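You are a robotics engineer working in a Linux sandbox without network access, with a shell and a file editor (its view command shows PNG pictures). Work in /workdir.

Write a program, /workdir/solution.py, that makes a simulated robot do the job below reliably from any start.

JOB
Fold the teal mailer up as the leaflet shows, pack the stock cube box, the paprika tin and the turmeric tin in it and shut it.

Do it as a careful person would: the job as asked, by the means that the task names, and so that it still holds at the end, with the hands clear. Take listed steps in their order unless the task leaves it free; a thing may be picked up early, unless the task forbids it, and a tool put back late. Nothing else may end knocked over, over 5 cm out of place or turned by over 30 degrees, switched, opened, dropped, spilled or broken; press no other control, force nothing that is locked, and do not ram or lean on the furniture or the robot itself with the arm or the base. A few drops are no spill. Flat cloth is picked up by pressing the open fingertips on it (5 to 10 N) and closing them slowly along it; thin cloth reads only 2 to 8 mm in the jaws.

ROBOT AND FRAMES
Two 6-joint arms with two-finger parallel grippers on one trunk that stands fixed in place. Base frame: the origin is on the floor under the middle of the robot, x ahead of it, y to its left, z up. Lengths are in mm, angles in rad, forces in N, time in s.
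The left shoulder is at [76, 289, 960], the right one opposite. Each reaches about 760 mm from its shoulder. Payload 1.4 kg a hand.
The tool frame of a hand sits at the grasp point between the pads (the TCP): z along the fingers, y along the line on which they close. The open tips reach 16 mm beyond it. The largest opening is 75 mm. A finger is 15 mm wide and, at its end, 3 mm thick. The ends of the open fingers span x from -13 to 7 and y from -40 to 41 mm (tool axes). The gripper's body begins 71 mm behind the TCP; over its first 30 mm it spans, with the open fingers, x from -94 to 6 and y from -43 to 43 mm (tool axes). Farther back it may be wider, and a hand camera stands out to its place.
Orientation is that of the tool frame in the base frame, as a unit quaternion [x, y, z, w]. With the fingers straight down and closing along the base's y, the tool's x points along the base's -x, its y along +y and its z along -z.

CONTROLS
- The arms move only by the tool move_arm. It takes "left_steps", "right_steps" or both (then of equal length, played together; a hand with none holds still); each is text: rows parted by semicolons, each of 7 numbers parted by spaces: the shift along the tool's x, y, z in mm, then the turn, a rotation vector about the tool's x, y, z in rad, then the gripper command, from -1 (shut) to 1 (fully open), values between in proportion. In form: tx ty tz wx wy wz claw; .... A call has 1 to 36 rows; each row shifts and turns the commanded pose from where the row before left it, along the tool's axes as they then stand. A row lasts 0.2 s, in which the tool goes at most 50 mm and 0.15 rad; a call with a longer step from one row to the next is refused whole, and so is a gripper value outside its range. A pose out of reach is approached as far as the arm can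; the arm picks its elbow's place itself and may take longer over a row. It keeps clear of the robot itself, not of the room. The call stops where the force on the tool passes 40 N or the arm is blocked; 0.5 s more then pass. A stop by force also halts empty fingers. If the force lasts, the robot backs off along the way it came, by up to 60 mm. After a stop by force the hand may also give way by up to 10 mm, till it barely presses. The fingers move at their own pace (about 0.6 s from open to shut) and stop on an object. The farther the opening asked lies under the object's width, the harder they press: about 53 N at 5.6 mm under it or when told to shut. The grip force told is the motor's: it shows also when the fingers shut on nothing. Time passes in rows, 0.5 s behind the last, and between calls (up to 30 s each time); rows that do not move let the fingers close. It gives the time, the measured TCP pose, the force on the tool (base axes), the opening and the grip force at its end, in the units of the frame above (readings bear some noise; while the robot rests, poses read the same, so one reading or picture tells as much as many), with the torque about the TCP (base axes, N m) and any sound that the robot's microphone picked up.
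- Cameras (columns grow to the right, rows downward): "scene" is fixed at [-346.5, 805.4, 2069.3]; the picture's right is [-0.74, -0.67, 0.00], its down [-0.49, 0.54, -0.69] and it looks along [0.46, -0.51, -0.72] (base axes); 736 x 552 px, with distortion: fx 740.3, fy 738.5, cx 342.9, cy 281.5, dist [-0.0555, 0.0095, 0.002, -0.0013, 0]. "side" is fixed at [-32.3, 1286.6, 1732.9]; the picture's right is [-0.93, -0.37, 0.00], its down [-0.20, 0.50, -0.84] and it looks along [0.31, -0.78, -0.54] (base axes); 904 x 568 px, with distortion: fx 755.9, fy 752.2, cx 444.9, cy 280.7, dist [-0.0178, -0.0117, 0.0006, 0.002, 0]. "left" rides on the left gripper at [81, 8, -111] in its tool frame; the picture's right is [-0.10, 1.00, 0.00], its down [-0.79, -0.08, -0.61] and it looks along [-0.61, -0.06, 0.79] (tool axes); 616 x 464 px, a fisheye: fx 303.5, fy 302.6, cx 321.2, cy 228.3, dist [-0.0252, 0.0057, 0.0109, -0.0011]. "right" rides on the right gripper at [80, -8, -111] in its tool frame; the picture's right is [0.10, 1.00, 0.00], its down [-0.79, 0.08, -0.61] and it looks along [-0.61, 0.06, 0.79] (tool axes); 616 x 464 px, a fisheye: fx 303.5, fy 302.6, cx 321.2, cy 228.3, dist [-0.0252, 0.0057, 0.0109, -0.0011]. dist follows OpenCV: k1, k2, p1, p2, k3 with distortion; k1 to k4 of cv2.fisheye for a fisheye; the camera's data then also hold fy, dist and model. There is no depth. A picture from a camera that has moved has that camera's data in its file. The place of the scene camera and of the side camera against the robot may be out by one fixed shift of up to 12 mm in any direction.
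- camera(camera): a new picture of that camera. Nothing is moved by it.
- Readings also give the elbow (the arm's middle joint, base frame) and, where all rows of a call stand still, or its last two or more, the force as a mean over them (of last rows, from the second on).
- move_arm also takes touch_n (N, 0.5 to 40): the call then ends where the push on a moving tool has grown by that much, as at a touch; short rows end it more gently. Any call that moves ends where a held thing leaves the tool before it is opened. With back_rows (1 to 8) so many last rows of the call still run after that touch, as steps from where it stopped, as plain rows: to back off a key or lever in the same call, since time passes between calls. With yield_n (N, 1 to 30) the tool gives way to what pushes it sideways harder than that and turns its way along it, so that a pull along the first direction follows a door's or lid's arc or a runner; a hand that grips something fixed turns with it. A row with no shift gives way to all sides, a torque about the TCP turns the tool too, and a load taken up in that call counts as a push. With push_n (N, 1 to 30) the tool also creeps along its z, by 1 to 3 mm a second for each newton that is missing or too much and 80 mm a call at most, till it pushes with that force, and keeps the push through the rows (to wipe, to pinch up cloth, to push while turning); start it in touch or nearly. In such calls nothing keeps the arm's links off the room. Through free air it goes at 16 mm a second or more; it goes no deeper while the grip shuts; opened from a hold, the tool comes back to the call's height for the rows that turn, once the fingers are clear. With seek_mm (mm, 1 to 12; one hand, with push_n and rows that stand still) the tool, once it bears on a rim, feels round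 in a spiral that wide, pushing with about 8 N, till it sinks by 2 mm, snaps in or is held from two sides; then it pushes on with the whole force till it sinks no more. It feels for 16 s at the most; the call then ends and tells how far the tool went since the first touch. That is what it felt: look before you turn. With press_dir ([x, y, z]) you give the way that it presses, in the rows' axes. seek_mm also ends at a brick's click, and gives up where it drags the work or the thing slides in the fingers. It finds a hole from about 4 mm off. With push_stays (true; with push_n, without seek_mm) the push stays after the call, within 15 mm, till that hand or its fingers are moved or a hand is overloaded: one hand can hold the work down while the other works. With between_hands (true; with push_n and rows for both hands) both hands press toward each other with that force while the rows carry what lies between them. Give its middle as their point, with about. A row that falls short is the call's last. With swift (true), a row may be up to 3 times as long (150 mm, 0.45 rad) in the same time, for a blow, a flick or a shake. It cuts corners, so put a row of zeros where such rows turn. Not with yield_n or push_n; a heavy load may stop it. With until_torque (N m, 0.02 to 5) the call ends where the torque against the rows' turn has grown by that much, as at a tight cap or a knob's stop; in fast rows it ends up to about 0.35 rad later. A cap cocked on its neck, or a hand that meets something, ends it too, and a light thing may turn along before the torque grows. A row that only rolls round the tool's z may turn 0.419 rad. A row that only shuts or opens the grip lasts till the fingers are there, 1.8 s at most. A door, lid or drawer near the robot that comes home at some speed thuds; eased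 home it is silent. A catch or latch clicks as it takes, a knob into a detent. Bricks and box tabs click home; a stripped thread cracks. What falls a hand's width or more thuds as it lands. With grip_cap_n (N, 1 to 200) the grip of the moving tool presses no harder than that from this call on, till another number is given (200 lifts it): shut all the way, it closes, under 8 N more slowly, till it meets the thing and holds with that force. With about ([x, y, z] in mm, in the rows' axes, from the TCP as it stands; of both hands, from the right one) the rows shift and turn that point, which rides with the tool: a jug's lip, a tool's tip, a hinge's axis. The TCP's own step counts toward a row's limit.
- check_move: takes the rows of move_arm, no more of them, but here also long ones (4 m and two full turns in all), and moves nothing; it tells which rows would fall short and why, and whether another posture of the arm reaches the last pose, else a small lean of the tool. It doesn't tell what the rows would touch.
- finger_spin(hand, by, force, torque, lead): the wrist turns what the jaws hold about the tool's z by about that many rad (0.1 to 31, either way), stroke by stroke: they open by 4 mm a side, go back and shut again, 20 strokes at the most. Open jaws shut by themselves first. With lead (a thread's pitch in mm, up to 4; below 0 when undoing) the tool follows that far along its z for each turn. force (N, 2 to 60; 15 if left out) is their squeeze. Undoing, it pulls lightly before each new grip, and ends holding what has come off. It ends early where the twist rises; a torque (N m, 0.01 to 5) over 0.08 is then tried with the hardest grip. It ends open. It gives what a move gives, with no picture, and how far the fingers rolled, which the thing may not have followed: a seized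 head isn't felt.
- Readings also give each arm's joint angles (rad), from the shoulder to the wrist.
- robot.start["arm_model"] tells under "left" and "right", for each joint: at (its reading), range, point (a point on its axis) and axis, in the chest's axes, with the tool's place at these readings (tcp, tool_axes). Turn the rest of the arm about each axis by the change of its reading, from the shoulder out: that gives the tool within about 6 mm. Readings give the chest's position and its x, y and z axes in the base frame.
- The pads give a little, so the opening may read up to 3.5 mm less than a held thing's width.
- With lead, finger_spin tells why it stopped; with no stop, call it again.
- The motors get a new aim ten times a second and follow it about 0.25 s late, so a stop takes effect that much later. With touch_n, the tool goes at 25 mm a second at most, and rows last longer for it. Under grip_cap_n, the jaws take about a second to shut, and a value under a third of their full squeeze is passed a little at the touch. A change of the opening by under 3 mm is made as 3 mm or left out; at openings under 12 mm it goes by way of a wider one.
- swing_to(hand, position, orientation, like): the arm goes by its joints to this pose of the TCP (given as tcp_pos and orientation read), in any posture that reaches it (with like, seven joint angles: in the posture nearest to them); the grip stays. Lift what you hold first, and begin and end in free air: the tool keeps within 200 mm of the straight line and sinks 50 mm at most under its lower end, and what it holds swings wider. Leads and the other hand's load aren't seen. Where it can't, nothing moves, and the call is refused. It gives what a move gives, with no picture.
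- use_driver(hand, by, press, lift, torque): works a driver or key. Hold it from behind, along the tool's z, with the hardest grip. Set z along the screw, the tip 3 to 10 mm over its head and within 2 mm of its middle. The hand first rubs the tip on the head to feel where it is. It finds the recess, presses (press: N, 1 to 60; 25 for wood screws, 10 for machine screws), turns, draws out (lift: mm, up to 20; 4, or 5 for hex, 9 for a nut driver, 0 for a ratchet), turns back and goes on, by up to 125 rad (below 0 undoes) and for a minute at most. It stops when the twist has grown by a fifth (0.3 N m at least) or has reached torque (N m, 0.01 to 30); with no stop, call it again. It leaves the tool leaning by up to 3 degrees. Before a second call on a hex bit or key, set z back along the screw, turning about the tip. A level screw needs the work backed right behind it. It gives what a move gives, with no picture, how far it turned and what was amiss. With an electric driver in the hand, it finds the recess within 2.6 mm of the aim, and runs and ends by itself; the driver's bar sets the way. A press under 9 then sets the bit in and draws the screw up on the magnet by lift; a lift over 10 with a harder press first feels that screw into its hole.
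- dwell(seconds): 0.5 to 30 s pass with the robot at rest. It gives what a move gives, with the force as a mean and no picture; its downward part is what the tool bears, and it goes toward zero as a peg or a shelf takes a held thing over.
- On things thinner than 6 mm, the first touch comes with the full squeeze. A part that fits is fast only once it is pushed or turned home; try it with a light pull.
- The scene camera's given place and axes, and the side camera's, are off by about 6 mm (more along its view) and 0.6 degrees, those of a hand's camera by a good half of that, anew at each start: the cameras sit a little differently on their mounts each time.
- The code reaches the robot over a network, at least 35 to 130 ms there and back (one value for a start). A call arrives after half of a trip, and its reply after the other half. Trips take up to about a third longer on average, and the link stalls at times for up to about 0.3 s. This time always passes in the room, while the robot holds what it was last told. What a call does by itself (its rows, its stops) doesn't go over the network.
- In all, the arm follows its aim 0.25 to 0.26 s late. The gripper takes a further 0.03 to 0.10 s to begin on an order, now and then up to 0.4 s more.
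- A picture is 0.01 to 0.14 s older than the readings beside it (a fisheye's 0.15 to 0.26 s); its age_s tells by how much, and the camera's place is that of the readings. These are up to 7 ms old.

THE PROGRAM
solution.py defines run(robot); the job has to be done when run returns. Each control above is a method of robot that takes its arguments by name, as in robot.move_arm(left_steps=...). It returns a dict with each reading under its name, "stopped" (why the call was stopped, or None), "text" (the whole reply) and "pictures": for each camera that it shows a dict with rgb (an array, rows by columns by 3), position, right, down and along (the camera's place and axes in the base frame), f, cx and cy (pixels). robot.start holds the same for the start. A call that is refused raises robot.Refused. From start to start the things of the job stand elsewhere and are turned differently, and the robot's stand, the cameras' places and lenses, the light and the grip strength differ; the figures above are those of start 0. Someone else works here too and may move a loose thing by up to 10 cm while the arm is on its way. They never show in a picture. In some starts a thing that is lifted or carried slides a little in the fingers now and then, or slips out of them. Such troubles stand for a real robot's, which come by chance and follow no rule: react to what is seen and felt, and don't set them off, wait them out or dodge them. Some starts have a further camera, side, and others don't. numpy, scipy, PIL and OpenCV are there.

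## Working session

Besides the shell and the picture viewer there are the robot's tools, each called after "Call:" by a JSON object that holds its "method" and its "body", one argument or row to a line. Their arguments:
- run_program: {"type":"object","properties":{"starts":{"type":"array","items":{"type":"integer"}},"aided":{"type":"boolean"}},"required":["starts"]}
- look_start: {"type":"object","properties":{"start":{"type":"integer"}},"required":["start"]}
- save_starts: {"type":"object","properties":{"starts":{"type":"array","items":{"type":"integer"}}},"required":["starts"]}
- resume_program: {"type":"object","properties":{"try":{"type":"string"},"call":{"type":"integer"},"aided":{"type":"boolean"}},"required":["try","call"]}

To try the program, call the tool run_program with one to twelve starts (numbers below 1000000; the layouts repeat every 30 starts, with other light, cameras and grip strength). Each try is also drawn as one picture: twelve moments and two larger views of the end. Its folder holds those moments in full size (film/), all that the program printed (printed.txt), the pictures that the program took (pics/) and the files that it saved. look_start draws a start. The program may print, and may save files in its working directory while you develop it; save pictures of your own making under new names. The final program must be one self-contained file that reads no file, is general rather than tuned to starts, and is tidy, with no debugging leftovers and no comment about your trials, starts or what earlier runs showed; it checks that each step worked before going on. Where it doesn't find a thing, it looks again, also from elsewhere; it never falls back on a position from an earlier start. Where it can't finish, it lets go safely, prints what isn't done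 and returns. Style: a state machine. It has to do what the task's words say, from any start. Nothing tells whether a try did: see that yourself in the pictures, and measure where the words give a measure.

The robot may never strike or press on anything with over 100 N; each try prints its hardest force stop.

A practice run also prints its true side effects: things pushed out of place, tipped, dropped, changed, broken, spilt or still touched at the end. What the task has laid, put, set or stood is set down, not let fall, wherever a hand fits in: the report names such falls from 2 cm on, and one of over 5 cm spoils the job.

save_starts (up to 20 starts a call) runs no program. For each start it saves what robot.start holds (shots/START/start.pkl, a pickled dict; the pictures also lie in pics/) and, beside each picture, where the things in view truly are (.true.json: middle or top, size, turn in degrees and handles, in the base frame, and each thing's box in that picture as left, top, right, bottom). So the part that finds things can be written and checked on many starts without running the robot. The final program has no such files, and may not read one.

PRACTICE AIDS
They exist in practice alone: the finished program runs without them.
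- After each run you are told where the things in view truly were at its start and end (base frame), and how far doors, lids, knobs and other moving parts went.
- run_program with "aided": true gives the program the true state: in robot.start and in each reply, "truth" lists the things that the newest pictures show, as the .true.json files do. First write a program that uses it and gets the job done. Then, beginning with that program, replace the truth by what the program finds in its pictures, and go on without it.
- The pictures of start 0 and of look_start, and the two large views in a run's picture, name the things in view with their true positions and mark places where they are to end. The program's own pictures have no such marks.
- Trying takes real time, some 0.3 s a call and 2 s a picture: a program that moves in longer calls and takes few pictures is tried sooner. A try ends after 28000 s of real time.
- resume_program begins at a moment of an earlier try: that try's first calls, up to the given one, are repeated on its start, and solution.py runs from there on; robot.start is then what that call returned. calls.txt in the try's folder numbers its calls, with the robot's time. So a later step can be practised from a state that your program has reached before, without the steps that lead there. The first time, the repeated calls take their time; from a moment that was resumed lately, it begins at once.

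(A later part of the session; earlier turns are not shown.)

```bash
cd /workdir; cat src/h_folds.py
```

```text
# ---------------------------------------------------------------- the folds


def springs_to(angle):
    """Where a crease comes to rest after it has been held at an angle."""
    return max(0.0, 0.62 * angle - 6)


def resists(mailer, name, length, start):
    """Torque in N mm with which a crease of some length, at rest at a start angle, pushes back."""
    return length * np.clip(0.06 * (mailer.angles[name] - start), 0.0, 1.6)


class Folds(Hands):

    def __init__(self, body):
        super().__init__(body)
        self.unrolled, self.latched = set(SIDE), set()

    def shift_to(self, place):
        """Take the mailer to another place, or as far towards it as the hands can."""
        a = self.mailer.angles
        movers = [self.carry_to] * int(a['back'] > 70) + [self.drag_to] * int(max(a['left outer'], a['right outer']) < 15)
        for share, mover in product((1, 0.6, 0.3), movers):
            with suppress(Cramped):
                return mover(self.mailer.place + share * (place - self.mailer.place))
        raise Trouble('the mailer cannot be moved')

    def drag_to(self, goal, press=5):
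        """Slide the mailer to another place with the shut tips of both hands on its flat sides."""
        m, arms = self.mailer, self.body.arms

        def build(m, p):
            stops = stops_to(m, goal, p, 5)
            return [(stop, {hand: Step(touching(attitude(stops[2], s * p[hand + ' heading'], p[hand + ' back'], s * p[hand + ' out']),
                                                stop.spot('floor', p[hand + ' u'], s * p[hand + ' v'], 3.0), -UP), -press * UP, 0.0)
                            for hand, s in SIDE.items()}) for stop in stops]
        free = {'heading': (-35, 35), 'back': (-8, 15), 'out': (5 + 0.2 * m.angles['back'], 15), 'u': (0, 12), 'v': (130, 14)}
        moments = self.plan_move([(build, {**{f'{hand} {name}': value for hand in SIDE for name, value in free.items()}, **BOW})])
        path = [steps for _, steps in moments]
        self.arrive({hand: Step(shifted(drawn_back(step.T, 40), 8 * UP), width=0.0) for hand, step in path[0].items()})
        self.confirm()
        self.go({hand: [Step(shifted(step.T, 4 * UP), speed=70), Step(step.T, step.push[:3], speed=25)] for hand, step in path[0].items()})
        start = {hand: path[0][hand].tip(arms[hand].now) for hand in SIDE}
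        pull = {hand: 0.4 * press * capped(path[-1][hand].tip() - path[0][hand].tip(), 10) / 10 for hand in SIDE}
        for steps in path[1:] + path[-1:] * 2:
            self.go({hand: steps[hand].changed(force=pull[hand]) for hand in SIDE}, speed=45)
            lag = {hand: (steps[hand].tip() - path[0][hand].tip() + start[hand] - steps[hand].tip(arms[hand].now)) * LEVEL for hand in SIDE}
            self.note(f'lag {lag["left"][:2]} {lag["right"][:2]}')
            pull = {hand: capped(pull[hand] + 0.12 * lag[hand], press) for hand in SIDE}
        ends = {hand: shifted(path[-1][hand].T, -lag[hand]) for hand in SIDE}
        self.mailer = Mailer(moments[-1][0].place, m.angles)
        self.go({hand: [Step(T, -press * UP), Step(shifted(T, 5 * UP)), Step(shifted(drawn_back(T, 25), 12 * UP))]
                 for hand, T in ends.items()})

    def pinch_wing(self, top=44, press=18):
        """Kink a flat wing up: one fingertip pins the lid behind the crease, the other pad lifts the wing's edge."""
        hand, name, s, length, wide = 'left', 'left wing', 1, 49, 68.0
        self.plan([self.raising()], mailer=self.mailer.bent({name: 18}))

        def way(facing):
            def build(m, p):
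                out = m.way(0, s, 0)

                def placed(behind, angle, gap=0.0):
                    dx = length * cosd(angle) + 1.5 * sind(angle) + behind + gap
                    dy = length * sind(angle) - 1.5 * cosd(angle) - 1.5 - (angle == 0)
                    width, lifted = np.hypot(dx, dy), angle > 0
                    y, z = facing * (out * dx + UP * dy) / width, (out * dy - UP * dx) / width
                    R = np.c_[np.cross(y, z), y, z] @ ry(-p['tilt'])
                    corner = vec(np.clip(0.5 + p['tilt'], -5, 6), -facing * (width / 2 + 3 * lifted), 16)
                    T = pose(R, m.spot('floor', 187, s * 87, 3.0) - (behind + 3 * lifted) * out - R @ corner)
                    offset = -facing * width * (0.5 if lifted else 0.05)
                    return m.bent({name: angle}, (name,)), Step(T, -press * UP, width - 3 * (gap == 0), offset)
                (flat, seat), room = placed(wide - length - 5.5, 0, 5.5), wide - length - 10
                path = [(flat, Step(shifted(seat.T, 40 * UP), width=wide)), (flat, seat), placed(room, 0)]
                path += [placed(room * (1 - top * t / 50), top * t) for t in (0.25, 0.5, 0.75, 1)]
                path += [placed(room * (1 - top / 50), 0.45 * top)]
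                return [(bent, {hand: step}) for bent, step in path]
            return build, {'tilt': (18, 14)}
        above, seat, pinch, *lift, lower = steps = [steps[hand] for _, steps in self.plan([way(s), way(-s)], False)]
        self.make_room(hand, steps)
        self.arrive({hand: above})
        self.confirm()
        seat.speed, lower = 15, lower.changed(force=6 * UP)
        for step in lift + [lower]:
            step.width = length - 12
        self.go({hand: [Step(shifted(seat.T, 4 * UP), width=wide), seat]}, speed=60)
        self.go({hand: [pinch] * 4}, grip_cap_n=15)
        self.note(f'shut w{self.body[hand].width:.1f}')
        self.go({hand: lift}, spin=0.4, grip_cap_n=10)
        self.note(f'lifted w{self.body[hand].width:.1f}')
        if self.body[hand].width > length - 9:
            self.body.dwell(4)
        self.go({hand: lower}, spin=0.5)
        loose = Step(lower.T, lower.push[:3], min(75.0, self.body[hand].width + 3), lower.push[3])
        away = [Step(shifted(lower.T, 6 * UP), speed=100), Step(shifted(lower.T, 40 * UP), width=75.0)]
        self.go({hand: [loose, loose, *away]}, grip_cap_n=GRIP)
        self.mailer = Mailer(self.mailer.place, {**self.mailer.angles, name: 0.55 * top - 6})

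    def raise_back(self):
        self.fold(self.plan([self.raising()]), 8, 12)

    def raising(self, top=112):
        """One finger slides under the kinked left wing. Held lightly by that wing, the lid takes the back wall up."""
        wing, start, wide = 'left wing', self.mailer.angles['back'], 36.0

        def build(m, p):
            kink = p['kink'] if start < 12 else max(self.mailer.angles[wing], p['kink'] - start)

            def placed(angle, lid=0.0, width=0.0, push=0.0):
                bent = m.bent({'back': angle, 'lid': lid, wing: kink}, (wing,))
                lean = np.interp(angle, (p['pivot'], top), (p['lean'], p['end lean']))
                T = bent.fold(wing) @ pose(edgewise(lean, -1), (p['along'], 129, max(1.5, width / 2)))
                return bent, Step(T, push * bent.inward('lid'), width)
            level, near = m.bent({}, (wing,)), placed(start, width=wide)[1]
            if start < 12:
                T, out = shifted(near.T, (TABLE - lowest(near.T, wide)) * UP), -unit(near.T[:3, 2] * LEVEL)
                inward = [(level, Step(shifted(T, mm * out + w * UP), width=wide, speed=speed))
                          for mm, w, speed in ((30, 35, None), (32, 7, None), (32, -3, 12), (31, 2.5, 20), (16, 2.5, 25), (0, 2.5, 25))]
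            else:
                near = near.changed(-8 * level.inward(wing))
                inward = [(level, Step(drawn_back(near.T, 45), width=wide)), (level, near)]
            inward += [placed(start, width=width) for width in (20.0, 0.0)]
            bearing = [placed(angle, np.interp(angle - start, (0, 30), (0, 10)), push=np.interp(angle - start, (0, 30), (0, 2.5)))
                       for angle in np.linspace(start, top, int((top - start) / 16) + 2)[1:]]
            outward = [placed(top + t * (springs_to(top) - top), 10 * (1 - t)) for t in (0.33, 0.67, 1)]
            bent, last = outward[-1]
            outward += [(bent, Step(drawn_back(last.T, mm), width=width)) for mm, width in ((0, 15.0), (0, 30.0), (45, 30.0))]
            return Script('left', on_floor(m, p, p['hold v']), inward, bearing, outward)
        return build, {'lean': (110, 12), 'end lean': (40, 15), 'pivot': (30, 12), 'along': (186, 3), 'kink': (31, 3),
                       'hold u': (5, 4), 'hold v': (10, 20), **holder('right', -90, -42, 18, (15, 8, 10))}

    def press_back(self, top=158):
        """Bend the back wall far over, so that it stays upright. The lid comes to lean on the hand that holds the front."""
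        start, soft = self.mailer.angles['back'], ('left back ear', 'left wing')
        foremost = -105 if self.mailer.angles['front'] < 10 else -42

        def build(m, p):
            def lying(lean, skew):
                return m.frame[:3, :3] @ rz(-skew) @ rx(-lean) @ rz(p['roll']) @ DOWN
            first, last, bearing = lying(p['lean'], p['skew']), lying(p['end lean'], p['end skew']), []
            for angle, r in ((start, 85), (72, 83), (86, 76), (102, 66), (115, 57), (126, 52), (136, 51), (146, 51), (top, 51)):
                bent = m.bent({'back': angle, 'lid': 0.1 * max(0, r - 58) - 1.5 * max(0, angle - p['give'])}, soft + ('lid',) * (r > 58))
                point = bent.spot('lid' if r > 58 else 'back', 59 + r, 66)
                T = touching(between(first, last, (angle - 80) / 50), point, bent.inward('back'))
                push = (resists(bent, 'back', 190, start - 14) / r * bent.inward('back') if angle < 140 else
                        m.way(-5, 0, -np.interp(angle, (146, top), (13, 16))))
                if angle > start + 6 or not bearing:
                    bearing.append((bent, Step(T, push, 0.0)))
            near = shifted(bearing[0][1].T, m.way(66 - start / 3, 0, -6))
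            inward = [(m.bent({}, soft[:1]), Step(drawn_back(near, mm), width=0.0)) for mm in (90, 45, 0)]
            inward.append((m.bent({}, soft + ('lid',)), Step(shifted(bearing[0][1].T, -20 * m.inward('back')), width=0.0)))
            rest = m.bent({'back': springs_to(top)}, soft)
            outward = [(bent, Step(step.T, 0.3 * step.push[:3], 0.0)) for bent, step in bearing[-2::-1]
                       if bent.angles['back'] > rest.angles['back']]
            clear = touching(first, rest.spot('back', 59 + 80, 70, -18), rest.inward('back'))
            outward += [(rest, Step(drawn_back(clear, mm), width=0.0)) for mm in (0, 100)]
            return Script('left', holding(m, p, max(foremost, p['hold u']), 66 - p['apart']), inward, bearing, outward)
        free = {'lean': (67, 6), 'skew': (-15, 6), 'roll': (-2, 6), 'end lean': (47, 8), 'end skew': (15, 8), 'give': (147, 4),
                'hold u': (foremost + 18, 16), 'apart': (28, 13), **holder('right', -95, -45, 13, (20, 8, 14))}
        self.fold(self.plan([(build, free)]), 14)

    def kink(self, name, top):
        """Give a flat wall a set: one hand pins it to the table, the other tips the mailer up by its flap."""
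        rest, front = springs_to(top), name == 'front'

        def way(hand, facing):
            s, other = SIDE[hand], OTHER[hand]

            def build(m, p):
                clear, _, pin = holding(m, p, *((-75, s * p['along']) if front else (-p['along'], s * 120)))
                tipped = [m.tipped(name, angle) for angle in (*np.linspace(0, top, 4), (top + rest) / 2, rest)]
                level = m.bent({name: rest}, (name, 'flap'))
                return [(stop, {hand: step, other: grip}) for stop, step, grip in
                        zip([m, *tipped, level, level], [clear] + [pin] * 6 + [clear] * 2, by_flap(other, facing, p, tipped + [level]))]
            free = ({'along': (70, 10), **holder(hand, 10, -34, 42, (45, 12, 8)), 'grip lean': (80, 20), 'grip v': (48, 10)} if front else
                    {'along': (12, 10), **holder(hand, 0, -24, 46, (30, 12, 8)), 'grip lean': (70, 20), 'grip v': (50, 10)})
            return build, free
        hands = ('left', 'right') if front else (name.split()[0],)
        moments = self.plan([way(hand, facing * SIDE[hand]) for facing in (1, -1) for hand in hands])
        hand, other = moments[0][1]
        clear, pin = moments[0][1][hand], moments[1][1][hand]
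        near, (_, *held, down, away) = Step(shifted(pin.T, 4 * UP), speed=70), [steps[other].T for _, steps in moments]
        self.arrive(moments[0][1])
        self.confirm()
        self.take(other, held[0])
        self.go({hand: [near, pin]})
        self.go({other: held[1:4], hand: pin}, speed=80, spin=0.35)
        self.note(f'tipped F{self.body[hand].force}')
        self.body.dwell(5)
        self.go({other: held[4:], hand: pin}, speed=80, spin=0.35)
        self.go({hand: [near, clear]})
        self.note('free')
        self.go({other: down}, speed=80, spin=0.35)
        self.release(other, down, away)
        self.mailer = Mailer(self.mailer.place, moments[-1][0].angles)

    def press_front(self, top=152, wide=66.0):
        """One hand stands behind the back wall. The other, with its fingers side by side, pushes the front wall's edge up and far over."""
        start = self.mailer.angles['front']

        def way(hand, v):
            s = SIDE[hand]

            def build(m, p):
                def placed(angle, off=0.0):
                    bent = m.bent({'front': angle}, ('front',))
                    lean = np.interp(angle, (50, 100, 145), (p['back'], p['mid back'], p['end back']))
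                    face, aim = max(angle, 90 + WEDGE + lean), np.interp(angle, (30, 60, 90, 120, 140, top), (102, 110, 116, 122, 135, top))
                    overlap = np.interp(angle, (30, 125), (14, 10))
                    corner = bent.spot('front', -117, -s * v) + m.frame[:3, :3] @ ry(face) @ vec(overlap, 0, -off)
                    corner += m.way(np.interp(angle, (80, 125), (2, 9)) * (off == 0), 0, 0)
                    push = np.interp(angle, (125, 140, 155), (resists(bent, 'front', 190, start - 3) / 55 / cosd(aim - angle), 11, 17))
                    T = pose(attitude(m, 0, lean, 0), corner) @ pose(p=(5, 0, -16))
                    return bent, Step(T, (off == 0) * push * m.way(sind(aim), 0, cosd(aim)), wide)
                near = placed(start, 8)[1]
                inward = [(m, Step(shifted(near.T, m.way(*by)), width=wide)) for by in ((-12, 0, 45), (0, 0, 0))]
                bearing = [placed(angle) for angle in np.linspace(start, top, int((top - start) / 15) + 2)]
                rest = springs_to(top)
                outward = [(bent, step.changed(force=-0.7 * step.push[:3])) for bent, step in bearing[-2::-1]
                           if bent.angles['front'] > rest]
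                bent, clear = placed(rest, 14)
                outward += [(bent, clear), (bent, Step(shifted(clear.T, m.way(-12, 0, 40)), width=wide))]
                return Script(hand, holding(m, p, 68, -s * min(85, v + p['apart']), 0.0), inward, bearing, outward, brace=0.8)
            return build, {'back': (-12, 6), 'mid back': (-12, 6), 'end back': (-28, 10), 'apart': (10, 10),
                           **holder(OTHER[hand], -35, 18, 47, (25, 12, 10))}
        self.fold(self.plan([way(hand, v) for v in (16, 52) for hand in SIDE]), 14)

    def turn_ear(self, hand, end, top=145):
        name, s, e = f'{hand} {end} ear', SIDE[hand], 1 if end == 'back' else -1
        start = self.mailer.angles[name]

        def build(m, p):
            def lying(lean, skew):
                return m.frame[:3, :3] @ rz(-s * e * skew) @ rx(-s * lean) @ rz(s * p['roll']) @ DOWN
            first, last = lying(p['lean'], p['skew']), lying(p['end lean'], p['end skew'])

            def placed(angle, off=0.0):
                bent = m.bent({name: angle}, (name,))
                point = bent.spot(name, e * (59 + np.interp(angle, (80, top), (p['height'], 14))), s * (95 + 42), -off)
                T = touching(between(first, last, angle / top), point, bent.inward(name))
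                return bent, Step(T, (off == 0) * resists(bent, name, 55, start - 10) / 42 * bent.inward(name), 0.0)
            bearing = [placed(angle) for angle in np.linspace(start, top, int((top - start) / 20) + 2)]
            near = shifted(bearing[0][1].T, e * m.way(15 + 18 * sind(max(0, -start)), 0, 0) if start < 20 else -14 * m.inward(name))
            inward = [(m, Step(drawn_back(near, mm), width=0.0)) for mm in (60, 30, 0)]
            outward = [placed(angle, 3) for angle in np.linspace(top - 10, springs_to(top), 3)] + [placed(springs_to(top), 15)]
            outward.append((outward[-1][0], Step(drawn_back(outward[-1][1].T, 60), width=0.0)))
            return Script(hand, on_floor(m, p, -s * p['apart']), inward, bearing, outward)
        free = {'lean': (48, 12), 'skew': (15 - 12 * e, 15), 'roll': (22, 25), 'end lean': (47 + 4 * e, 15), 'end skew': (-10 - 28 * e, 20),
                'height': (24, 3), 'hold u': (0, 10), 'apart': (35, 15), **holder(OTHER[hand], -82, -9, 22)}
        self.fold(self.plan([(build, free)]), 6)

    def roll_side(self, hand):
        """Lift a side over its ears, roll its inner wall down with one finger while the other backs it, and snap it home."""
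        s, angles = SIDE[hand], self.mailer.angles
        outer, top, inner = (f'{hand} {part}' for part in ('outer', 'top', 'inner'))
        soft = (outer, top, inner, f'{hand} front ear', f'{hand} back ear')
        first, kink = min(angles[outer] + 2, 80), angles[top] + angles[inner]

        def build(m, p):
            def shaped(up, over):
                strip = np.interp(over, (0, 30, 80, 114, 146, 180), (0, 15, 66, 92, 90, 79))
                return m.bent({outer: up, top: strip, inner: over - strip}, soft)

            def lying(lean, tilt):
                return m.frame[:3, :3] @ rx(-s * lean) @ ry(tilt) @ DOWN
            low, u, bearing, sprung = lying(p['lean'], p['low tilt']), p['u'], [], kink > 45
            for up in np.linspace(first, 88, int((88 - first) / 15) + 2):
                if sprung:
                    bent = m.bent({outer: up}, soft)
                    T = touching(lying(max(38, 100 - up), p['tilt']), bent.spot(outer, u, s * (98.2 + 42)), bent.inward(outer), 75.0, s)
                    bearing.append((bent, Step(T, min(3.0, 1 + (up - first) / 15) * bent.inward(outer), 75.0, s * 37.5)))
                else:
                    bent = shaped(up, kink + np.interp(up, (first, first + 15, first + 75), (0, 6, 18)))
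                    R = between(lying(40, p['tilt']), low, np.interp(up, (40, 88), (1, 0)))
                    T = touching(R, bent.spot(inner, u, s * (163.2 + 38)), bent.inward(inner))
                    bearing.append((bent, Step(beneath(T, bent, inner), min(2.5, 1 + (up - first) / 15) * bent.inward(inner), 0.0)))
            T = shifted(bearing[0][1].T, -8 * m.inward(outer if sprung else inner))
            T = shifted(T, max(0, TABLE + 5 - lowest(T, 75.0 * sprung)) * UP)
            inward = [(m.bent({}, soft), Step(shifted(T, m.way(0, s * v, w)), width=75.0 * sprung))
                      for v, w in ((45, 40), (30, 12 * sprung), (0, 0))]
            for over, lean, r, gap in ((25, 38, 38, 18), (44, 35, 35, 20), (62, 31, 31, 18), (80, 25, 27, 12), (98, 18, 25, 6),
                                       (114, 10, 25, 2), (130, 4, 28, 1), (144, 0, 33, 1), (154, 0, 38, 1), (166, 0, 39, 0),
                                       (180, 0, 39, 0)):
                bent, R = shaped(90, over), lying(lean, p['tilt'])
                point = bent.spot(inner, u, s * (163.2 + r + 10 * (sprung and r < 30)))
                width = min(75, (99.7 + gap - (point - m.frame[:3, 3]) @ m.way(0, s, 0)) / cosd(lean))
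                T = touching(R, point, bent.inward(inner), width, -s)
                down = np.interp(over, (50, 80, 115, 154, 180), (2, 4, 5.5, 5, 3))
                if over > min(kink + 12, 90):
                    bearing.append((bent, Step(T, m.way(0, -2.5 * s * (over < 100), -down), width, -s * width / 2)))
            done = shaped(90, 180)
            T = pose(R, done.spot('floor', u, s * 95, 23)) @ pose(p=-TIP)
            if kink > 150:
                inward, bearing = [(done, Step(drawn_back(T, mm), width=50.0)) for mm in (60, 0)], []
            snapped = about(T @ pose(p=TIP - (0, 0, 26)), m.way(s, 0, 0), 13) @ T
            outward = [(done, Step(T, width=26.0))] * 3 + [(done, Step(drawn_back(T, 70), width=26.0))]
            return Script(hand, on_floor(m, p, -s * p['apart']), inward, bearing + [(done, Step(T, width=0.0))], outward,
                          finish=[(done, Step(snapped, width=10.0))], snag=(-11, -8, m.way(0, 7 * s, 0)) if kink < 30 else None)
        free = {'lean': (48, 6), 'low tilt': (-8, 15), 'tilt': (-27, 10), 'u': (0, 6), 'hold u': (-3, 12), 'apart': (44, 15),
                **holder(OTHER[hand], -78, -12, 27)}
        script, clicks = self.plan([(build, free)]), self.body.clicks + 2
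        self.unrolled.discard(hand)
        self.fold(script, lambda hand, hold: self.snap(hand, hold, clicks))
        if self.body.clicks >= clicks:
            self.latched.add(hand)

    def snap(self, hand, hold, clicks):
        """Squeeze the rolled wall and rock its top inward till its tabs have clicked home. Gives where the fingertips held it."""
        arm, axis = self.body[hand], self.mailer.way(SIDE[hand], 0, 0)
        for _ in range(3):
            T = arm.now
            self.go({hand: [Step(T, width=0.0)] * 3, OTHER[hand]: hold})
            self.note(f'squeezed w{arm.width:.1f}')
            if arm.width < 12:
                break
        for grip, angle in product((GRIP, 55), (0, 7, 13, 19, 25)):
            rocked = Step(about(T @ pose(p=TIP - (0, 0, 26)), axis, angle) @ T, -(4 + angle / 4) * UP, 0.0)
            if self.body.clicks < clicks and (angle or grip > GRIP) and self.in_way(hand, [rocked]) > -10:
                with suppress(Trouble):
                    self.go({hand: [rocked if angle else Step(T, width=14.0)] * 2, OTHER[hand]: hold}, grip_cap_n=grip)
                self.note(f'rocked {angle} w{arm.width:.1f} gap {self.in_way(hand, [rocked]):.0f}')
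        return carry(T, TIP)

    def twist(self, hands, name, top, lid=0.0):
        """Take a wing or the flap between the fingers and turn it about its crease, while the lid leans by some angle."""
        start, upright = self.mailer.angles[name], self.mailer.angles['lid']
        rest = start + np.sign(top - start) * springs_to(abs(top - start))
        back = upright + np.sign(lid) * springs_to(abs(lid))

        def way(hand, facing):
            s = SIDE[hand]

            def build(m, p):
                grip = pose(edgewise(s * p['lean'], facing), (265, s * p['along'], 1.5) if name == 'flap' else (p['along'], s * 118, 1.5))

                def placed(angle, leaning, width=0.0, away=0.0):
                    bent = m.bent({name: angle, 'lid': leaning}, (name,))
                    return bent, Step(drawn_back(bent.fold(name) @ grip, away), width=width)
                inward = [placed(start, upright, 45.0, 50)] + [placed(start, upright, width) for width in (45.0, 15.0, 0.0)]
                bearing = [placed(start + (top - start) * t, upright + lid * t) for t in np.linspace(0, 1, int(abs(top - start) / 22) + 2)]
                outward = [placed((top + rest) / 2, (upright + lid + back) / 2), placed(rest, back), placed(rest, back, 15.0),
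                           placed(rest, back, 30.0), placed(rest, back, 30.0, 50)]
                return Script(hand, on_floor(m, p, -s * p['apart']), inward, bearing, outward)
            free = ({'lean': (42, 10), 'along': (70, 4), 'apart': (22, 12), **holder(OTHER[hand], 0, -31, 2)} if name == 'flap' else
                    {'lean': (36, 20), 'along': (188, 5), 'apart': (32, 12), **holder(OTHER[hand], -80, -11, 22)})
            return build, {**free, 'hold u': (-3, 10)}
        self.fold(self.plan([way(hand, facing * SIDE[hand]) for facing in (1, -1) for hand in hands]), 5)

    def crimp_wing(self, hand):
        """One finger sweeps a wing over; then both press it flat against the lid."""
        name, s = f'{hand} wing', SIDE[hand]
        start, lid = self.mailer.angles[name], self.mailer.angles['lid']

        def build(m, p):
            def placed(angle, push=1, free=0.0):
                nod = np.interp(angle - start, (0, 20, 90), (lid, max(lid + 4, 6), max(lid + 2, 3)))
                bent = m.bent({name: angle, 'lid': nod}, (name, 'lid'))
                normal, lean = bent.inward(name), np.interp(angle, (60, 150), (p['lean'], 0))
                r, gap = np.interp(angle, (30, 80, 130), (41, 38, 34)), np.interp(angle, (0, 60, 100, 130), (25, 12, 5, 0))
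                force = push * resists(bent, name, 103, start - 8) / 38 * (normal + bent.inward('lid') * max(0, -cosd(angle)))
                return bent, astride(bent, name, r, s * p['along'], lean, p['tilt'], s, gap + 2 * free, force).changed(-free * normal)
            bearing = [placed(angle) for angle in np.linspace(start, 170, int((170 - start) / 20) + 2)]
            (bent, flat), near, (rest, clear) = bearing[-1], placed(start, 0, 10)[1], placed(103, 0, 10)
            inward = [(m, Step(drawn_back(near.T, 55), width=near.width)), (m.bent({}, (name,)), near)]
            outward = [placed(140, 0, 2), (rest, clear), (rest, Step(drawn_back(clear.T, 55), width=clear.width))]
            return Script(hand, on_floor(m, p, -s * p['apart']), inward, bearing + [(bent, Step(flat.T, width=0.0))], outward)
        free = {'tilt': (47, 8), 'along': (-172, 3), 'lean': (10, 6), 'hold u': (-4, 10), 'apart': (30, 12),
                **holder(OTHER[hand], 0, -34, 2)}
        self.fold(self.plan([(build, free)]), 8)

    def tucking(self, hand):
        """One hand stands behind the box. The other, astride lid and flap, steers the flap in behind the front wall and shuts the lid."""
        s, lid, flap = SIDE[hand], self.mailer.angles['lid'], self.mailer.angles['flap']
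        low = np.clip(lid / 35, 0, 1)
        folding = [(lid + more * (1 - 0.8 * low), fold, r, gap + 9 * low * (more > 0), 3 * low * (more > 0), down * (1 - low))
                   for more, fold, r, gap, down in ((0, flap, 36, 14, 0), (5, flap + 12, 36, 6, 1.5), (12, 101, 34, 3, 3.5))]
        folding += [(max(26, lid), 113, 32, 1 + 5 * low, 3 * low, 5 * (1 - low))]
        folding += [(angle, 115 + 5 * (angle > 45), r, 1, press, down) for angle, r, press, down in
                    ((40, 31, 1, 6), (52, 31, 2, 6.5), (61, 30, 2.5, 7), (69, 26, 2.5, 7.5)) if angle > lid + 6]

        def build(m, p):
            path = []
            for angle, fold, r, gap, press, down in folding:
                bent = m.bent({'lid': angle, 'flap': fold}, ('flap', 'lid'))
                step = astride(bent, 'flap', r, s * p['along'], max(14, angle - 12), p['tilt'], -s, gap)
                path.append((bent, Step(step.T, m.way(press, 0, -down), step.width, s * step.width / 2)))
            for angle, lean, width, press in ((76, 66, 54, 2), (82, 78, 60, 1), (88, 90, 68, 0)):
                bent = m.bent({'lid': angle, 'flap': 183 - angle}, ('flap', 'lid'))
                R = astride(bent, 'flap', 0, 0, lean, p['tilt'], -s, 0).T[:3, :3]
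                T = touching(R, bent.spot('lid', 117 + 60, s * p['along']), bent.inward('lid'), width, s)
                path.append((bent, Step(T, m.way(press, 0, -9), width, s * width / 2)))
            near = path[0][1].changed(-8 * m.inward('flap'))
            inward = [(m, Step(drawn_back(near.T, 50), width=near.width)), (m, near)]
            outward = [(bent, Step(shifted(drawn_back(T, mm), 12 * UP), width=width)) for mm in (0, 50)]
            return Script(hand, holding(m, p, 68, s * p['along'], 0.0), inward, path, outward,
                          snag=(-7, -4, m.way(6, 0, 0)) if lid < 30 else None)
        return build, {'tilt': (47, 12), 'along': (-20, 12), **holder(OTHER[hand], -16, 15, 44)}

    def tuck(self):
        self.fold(self.plan([self.tucking(hand) for hand in SIDE]), 8)

    def press_lid(self):
        start = min(self.mailer.angles['lid'], 85)

        def way(hand):
            def build(m, p):
                R = attitude(m, SIDE[hand] * p['heading'], p['back'], SIDE[hand] * p['out'])

                def placed(angle, push=0.0, off=0.0):
                    bent = m.bent({'lid': angle, 'flap': 180 - angle}, ('lid', 'flap'))
                    return bent, Step(touching(R, bent.spot('lid', 117 + 88, 0, -off), bent.inward('lid')), -push * UP, 0.0)
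                bearing = [placed(start + (90 - start) * t, push) for t, push in ((0, 2), (0.35, 5), (0.7, 7), (1, 9), (1, 14))]
                return Script(hand, None, [placed(start, 0, 45), placed(start, 0, 8)], bearing, [placed(90, 0, 5), placed(90, 0, 60)])
            return build, {'heading': (-40, 30), 'back': (-5, 10), 'out': (10, 10)}
        self.fold_alone(self.plan([way(hand) for hand in SIDE], False), 10)
```

```bash
cd /workdir; for s in 227 221 231 213; do echo == $s; cat runs/103_start$s/printed.txt; done; cat mk.sh x_dev.py e.py lg.sh; cat src/z_dev.py
```

```text
== 227
Once more: lift the left wing.
Once more: lift the left wing.
Once more: lift the left wing.
Once more: lift the left wing.
Trouble (pack the turmeric tin): the turmeric tin is not in the fingers.
Once more: pack the turmeric tin.
Done: the mailer is folded, packed and shut.
== 221
Once more: fold the right wing.
Once more: fold the right wing.
Once more: fold the right wing.
Trouble (fold the right wing): stopped in row 9 (left hand): the force on the tool passed its limit at 40 N (the readings are from .
Once more: fold the right wing.
Once more: fold the right wing.
Done: the mailer is folded, packed and shut.
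== 231
Once more: lift the left wing.
Once more: set the back wall.
Once more: fold the right wing.
Once more: fold the right wing.
Once more: fold the right wing.
Trouble (fold the right wing): there is no room for the hands.
Once more: fold the right wing.
Once more: fold the right wing.
Done: the mailer is folded, packed and shut.
== 213
Once more: lift the left wing.
Once more: fold the right wing.
Once more: fold the right wing.
Trouble (pack the stock cube box): a finger has landed on the stock cube box.
Once more: pack the stock cube box.
Done: the mailer is folded, packed and shut.
#!/bin/bash
# mk.sh exp.py : experiment program = library + aids + experiment
cat src/[a-y]_*.py src/z_dev.py "$@" > solution.py
import re,time,gzip
def pack_view(v):
    d={k:getattr(v,k) for k in('focal','centre','dist','fisheye','pose','name')};d['png']=cv2.imencode('.png',v.rgb)[1];d['hidden']=cv2.imencode('.png',np.uint8(v.hidden))[1];return d
class Dev(Job):
    aided=True;stop_at=None;record=True
    def __init__(s,robot):
        Job.__init__(s,robot);s.aided=bool(robot.start.get('truth'));s.log=open('log.txt','a',1);s.old={};s.n=0;s.t0=time.time();s.seen=[]
    def note(s,tag):
        t=tline(s.body.robot.last).split();old=s.old;new={}
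        for w in t:
            k=w.split('=')[0] if '=' in w else 'M';new[k]=w if k=='M' else f"{k}={float(w.split('=')[1]):.0f}"
        s.old={**old,**new};line=' '.join([tag,*[v for k,v in new.items() if old.get(k)!=v],*s.body.sounds])
        print(' ',re.sub(r' +',' ',re.sub(r'(\d)\.( |\])',r'\1\2',line)).replace('[ ','[').replace('-0 ','0 ').replace(',741,',',').replace(',t0)',')'),file=s.log);s.body.sounds.clear()
    def view(s,c):
        v=Job.view(s,c);s.seen.append(s.body.robot.last.get('truth'));s.seen=s.seen[-4:];return v
    def true_state(s,n):
        T={}
        for t in s.seen[-n:]: T.update({x['name']:x for x in t or []})
        return true_mailer({'truth':list(T.values())},s.mailer),T
    gauge=np.eye(4);limit=2200
    def gauged(s,m):
        F=s.gauge@m.frame;return Mailer((*F[:2,3],heading_of(F[:3,0])),m.angles)
    def search_goods(s,names):
        if s.room.board is None: s.regauge()
        Job.search_goods(s,names)
    def regauge(s):
        if s.aided: s.gauge=s.mailer.frame@inverse(s.true_state(2)[0].frame)
    def survey(s):
        first=s.room.board is None;Job.survey(s)
        if not first: s.regauge()
    def keep(s,views,kind,m=None):
        t,T=s.true_state(len(views));t=s.gauged(t) if 'teal mailer' in T else t
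        if s.record: pickle.dump(dict(views=[pack_view(v) for v in views],kind=kind,step=s.step,guess=(s.mailer.place,s.mailer.angles),seen=(s.last_seen.place,s.last_seen.angles),true=(t.place,t.angles),T=T,gauge=s.gauge,latched=set(s.latched),goods={k:v.T for k,v in s.goods.items()}),open(f'rec_{s.body.robot.n:04d}.pkl','wb'))
        return t
    def judge(s,views):
        t=s.keep(views,'inspect');m=Job.judge(s,views);x,y=state_of(m),state_of(t);e=x-y
        s.note('SEEN '+mline(m)+(f' ERR({e[0]:.0f},{e[1]:.0f},{e[2]:.0f}) '+' '.join(f"{SHORT[TN[n]]}:{a:.0f}/{b:.0f}" for n,a,b in zip(NAMES[1:],x[3:],y[3:]) if abs(a-b)>4) if s.aided else ''))
        return m
    def compare(s,views):
        try: Job.compare(s,views)
        except Moved: s.keep(views,'confirm');raise
    def on_recover(s):
        r=Job.on_recover(s);return State.GIVE_UP if s.mishaps>7 else r
    def on_inspect(s):
        r=Job.on_inspect(s);s.save(f'{s.body.robot.n:04d}')
        print(f'== {s.step} [{s.body.robot.n}] t{s.body.reading.get("time_s",0):.0f} real{time.time()-s.t0:.0f}',file=s.log)
        return State.END if s.tries[s.step]>=4 or s.body.reading['time_s']>s.limit or s.stop_at and s.step and re.search(s.stop_at,s.step) else r
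    KEEP='gauge fixed goods board taken_at tries shifts mishaps latched unrolled step'.split()
    def save(s,name):
        pickle.dump(dict(n=s.body.robot.n,arms={h:{k:v for k,v in a.__dict__.items() if k!='chain'} for h,a in s.body.arms.items()},place=s.mailer.place,angles=s.mailer.angles,
            room=(s.room.edge,s.room.far),last=dict(LAST),keep={k:getattr(s,k) for k in s.KEEP if k not in('goods','board')},goods={k:v.T for k,v in s.goods.items()},board=s.room.board.T),open(f'ck_{name}.pkl','wb'))
    def report(s):
        print(dict((k,v) for k,v in s.tries.items() if v>1),'shifts',sum(s.shifts.values()),'mishaps',s.mishaps,'end at',s.step,mline(s.mailer) if s.mailer else '')
def resume(robot,path,cls=None):
    d=pickle.load(open('/workdir/runs/'+path,'rb'));robot=Counted(robot,d['n'])
    if 'left_tcp_pos' not in robot.start: robot.start=robot.dwell(seconds=0.5)
    robot.start.setdefault('pictures',{});j=(cls or Dev)(robot);j.__dict__.update(d['keep']);LAST.update(d['last'])
    for h in SIDE: j.body[h].__dict__.update(d['arms'][h])
    j.mailer=j.last_seen=j.surveyed=Mailer(d['place'],d['angles']);j.room.edge,j.room.far=d['room'];j.goods.update({k:GOODS[k].at(T) for k,T in d['goods'].items()});j.room.board=BOARD.at(d['board'])
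    return j
def run(robot):
    j=Dev(Counted(robot))
    try: j.run()
    except Exception:
        import traceback;print(traceback.format_exc()[-900:])
    j.report()
#!/bin/bash
# lg.sh run : brief log
grep -E "^==|TROUBLE|plan |calib|judged 0.[0-6]|after [2-9]|ERR\(.*\) .*:" runs/$1/log.txt | awk '/^==/{printf "\n%s |",$0;next} /plan there/{printf " there %s %s (%s %s %s)",$3,$4,$(NF-2),$(NF-1),$NF;next} /plan/{printf " %s %s",$2,$3;next} /ERR/{sub(/.*ERR/,"ERR");gsub(/ [A-Za-z]*=[-0-9]*| M\(.*\)/,"")} {printf " %s",$0}' | sed 's/ real[0-9]*//; s/== //; s/ the / /' | cut -c1-230; echo


# ---- development aids
import pickle, os, sys
np.set_printoptions(precision=1, suppress=True, linewidth=200)
SHORT={'front wall':'F','back wall':'B','left front ear':'eLF','right front ear':'eRF','left back ear':'eLB','right back ear':'eRB','left outer wall':'oL','right outer wall':'oR','left wall top':'tL','right wall top':'tR','left inner wall':'iL','right inner wall':'iR','lid':'lid','left lid wing':'wL','right lid wing':'wR','tuck flap':'flap'}
def truth(r):
    return {t['name'].replace('teal mailer ',''):t for t in r.get('truth') or []}
LAST={}
def tline(r):
    T=truth(r);m=T.get('teal mailer');s=''
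    if m: s=f"M({m['centre'][0]:.0f},{m['centre'][1]:.0f},{m['centre'][2]:.0f},{m['yaw']+90:.0f},t{m['tilt']})"
    return s+' '+' '.join(f"{k}={T[n]['now']:.1f}" for n,k in SHORT.items() if n in T and abs(T[n]['now'])>=1.5)
class Counted:
    def __init__(s,robot,n=0): s._r=robot;s.n=n;s.start=robot.start;s.Refused=robot.Refused;s.last=robot.start
    def __getattr__(s,k):
        f=getattr(s._r,k)
        def g(**a):
            s.n+=1;s.last=f(**a)
            if 'out of reach' in s.last['text']: print('SHORT',[l for l in s.last['text'].split(chr(10)) if 'out of reach' in l])
            LAST.update({n:t['now'] for n,t in truth(s.last).items() if 'now' in t});return s.last
        return g
TN={'front':'front wall','back':'back wall','lid':'lid','flap':'tuck flap'}
for h_ in SIDE: TN.update({f'{h_} front ear':f'{h_} front ear',f'{h_} back ear':f'{h_} back ear',f'{h_} outer':f'{h_} outer wall',f'{h_} top':f'{h_} wall top',f'{h_} inner':f'{h_} inner wall',f'{h_} wing':f'{h_} lid wing'})
def true_mailer(r,m):
    T=truth(r);A=dict(m.angles)
    for n,t in TN.items():
        if t in T: A[n]=T[t]['now']
        elif t in LAST: A[n]=LAST[t]
    if 'teal mailer' not in T: return Mailer(m.place,A)
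    c=T['teal mailer'];pl=vec(*c['centre'][:2],(c['yaw']+180)%180-90);z=Mailer((0,0,0),A);P=[(0,0)];Q=[c['centre'][:2]]
    for n,t in TN.items():
        if t in T and n not in('lid','flap') and 'wing' not in n and all(TN[q] in T for q in TN if q in (PANELS[n][0],)):
            o=PANELS[n][1][:3,3].copy()
            if 'ear' in n: o[0]=np.sign(o[0])*89
            P.append(carry(z.fold(n),o)[:2]);Q.append(T[t]['pivot'][:2])
    P,Q=np.array(P),np.array(Q)
    x=least_squares(lambda x:np.r_[(P@rz(x[2])[:2,:2].T+x[:2]-Q).ravel(),x[2]-pl[2]],pl,loss='soft_l1').x
    return Mailer(x,A)
def mline(m): return f'({m.place[0]:.1f},{m.place[1]:.1f},{m.place[2]:.1f}) '+' '.join(f"{SHORT[TN[n]]}={a:.0f}" for n,a in m.angles.items() if abs(a)>.5)
def draw(moments,out,body=None):
    from PIL import Image,ImageDraw
    views=[np.array([[0,-1,0],[-1,0,0],[0,0,1.]]),np.array([[0,-1,0],[0,0,-1],[-1,0,0.]]),np.array([[-1,0,0],[0,0,-1],[0,1,0.]])]
    S=.62;W,H=400,290;im=Image.new('RGB',(W*3,H*len(moments)),'white');d=ImageDraw.Draw(im)
    for i,(m,steps) in enumerate(moments):
        for j,V in enumerate(views):
            c=m.frame[:3,3]+(0,0,130 if j else 0);f=lambda P:((np.asarray(P)-c)@V.T)*S+(W*j+W/2,H*i+H/2+(30 if j else 0),0);polys=[]
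            for n,(_,_,o) in PANELS.items(): polys.append((f(carry(m.fold(n),np.c_[o,o[:,0]*0+1.5])),(90,200,190)))
            for h,s in steps.items():
                col=(255,150,150) if h=='left' else (150,150,255);F=FINGER+(0,s.width/2,0)
                for X in(F,F*(1,-1,1),PALM,CAMERA):
                    P=f(carry(s.T,X));polys.append((P[ConvexHull(P[:,:2],qhull_options='QJ').vertices],col))
                ch=Chain(SIDE[h]);B=f(balls(ch,ch.solve(s.T)[None],np.array([s.width]))[0])
                for p,r in zip(B[-11:],RADII[-11:]*S): d.ellipse([p[0]-r,p[1]-r,p[0]+r,p[1]+r],outline=col)
            for P,col in sorted(polys,key=lambda t:t[0][:,2].mean()): d.polygon([tuple(p[:2]) for p in P],fill=col,outline='black')
    im.save(out)
```

```bash
cd /workdir; cat /tmp/ends.py; ls runs/103_start221/pics | sort -n | awk -F_ '$1>640' | tr '\n' ' ' | cut -c1-2500; echo; head -3 runs/103_start221/calls.txt | cut -c1-200
```

```text
import cv2,glob,sys,os,numpy as np
num=lambda f:int(os.path.basename(f).split('_')[0])
rows=[]
for run in sorted(glob.glob(f'/workdir/runs/{sys.argv[1]}_start*')):
    P=sorted(glob.glob(run+'/pics/*_left.png'),key=num)
    ims=[]
    for f in P[-3:-2]+P[-1:]:
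        im=cv2.imread(f)[0:260,150:470];cv2.putText(im,run[-3:]+' '+str(num(f)),(4,250),0,0.6,(0,0,255),2);ims.append(im)
    rows.append(np.hstack(ims))
while len(rows)%3: rows.append(rows[0]*0)
cv2.imwrite('/tmp/v.png',np.vstack([np.hstack(rows[i:i+3]) for i in range(0,len(rows),3)]))
661_left.json 661_left.png 662_right.json 662_right.png 663_side.json 663_side.png 666_left.json 666_left.png 667_right.json 667_right.png 668_side.json 668_side.png 678_left.json 678_left.png 679_right.json 679_right.png 680_side.json 680_side.png 683_left.json 683_left.png 684_right.json 684_right.png 685_side.json 685_side.png 708_left.json 708_left.png 709_right.json 709_right.png 710_side.json 710_side.png 714_left.json 714_left.png 715_right.json 715_right.png 716_side.json 716_side.png 739_left.json 739_left.png 740_right.json 740_right.png 741_side.json 741_side.png 744_right.json 744_right.png 746_right.json 746_right.png 752_left.json 752_left.png 753_right.json 753_right.png 754_side.json 754_side.png 763_left.json 763_left.png 764_right.json 764_right.png 765_side.json 765_side.png 768_right.json 768_right.png 774_left.json 774_left.png 775_right.json 775_right.png 776_side.json 776_side.png 785_left.json 785_left.png 786_right.json 786_right.png 787_side.json 787_side.png 791_left.json 791_left.png 792_right.json 792_right.png 793_side.json 793_side.png 801_left.json 801_left.png 802_right.json 802_right.png 803_side.json 803_side.png 806_left.json 806_left.png 807_right.json 807_right.png 808_side.json 808_side.png 818_left.json 818_left.png 819_right.json 819_right.png 820_side.json 820_side.png 823_left.json 823_left.png 824_right.json 824_right.png 825_side.json 825_side.png 834_left.json 834_left.png 835_right.json 835_right.png 836_side.json 836_side.png 840_left.json 840_left.png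 841_right.json 841_right.png 842_side.json 842_side.png 852_left.json 852_left.png 853_right.json 853_right.png 854_side.json 854_side.png 858_left.json 858_left.png 859_right.json 859_right.png 860_side.json 860_side.png 878_left.json 878_left.png 879_right.json 879_right.png 880_side.json 880_side.png 884_right.json 884_right.png 886_right.json 886_right.png 892_left.json 892_left.png 893_right.json 893_right.png 894_side.json 894_side.png 903_left.json 903_left.png 904_right.json 904_right.png 905_side.json 905_side.png 908_left.json 908_left.png 909_right.json 909_right.png 910_side.json 910_side.png 932_left.json 932_left.png 933_right.json 933_right.png 934_side.json 934_side.png 

1 3.2 s move_arm
2 4.0 s swing_to
3 4.8 s swing_to
```

```bash
cd /workdir; cat > /tmp/m.py <<'EOF'
import cv2,sys,numpy as np
run=sys.argv[1];cam=sys.argv[2];x0,y0,x1,y1=map(int,sys.argv[3].split(','));ims=[]
for n in sys.argv[4:]:
    im=cv2.imread(f'/workdir/runs/{run}/pics/{int(n):03d}_{cam}.png')[y0:y1,x0:x1].copy();cv2.putText(im,n,(4,20),0,0.6,(0,0,255),2);ims.append(im)
k=max(1,1300//(x1-x0))
while len(ims)%k: ims.append(ims[0]*0)
cv2.imwrite('/tmp/v.png',np.vstack([np.hstack(ims[i:i+k]) for i in range(0,len(ims),k)]))
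EOF
python3 /tmp/m.py 103_start221 left 150,0,470,260 708 739 763 785 801 818 834 852 878 903 932
```

```text
(no output)
```

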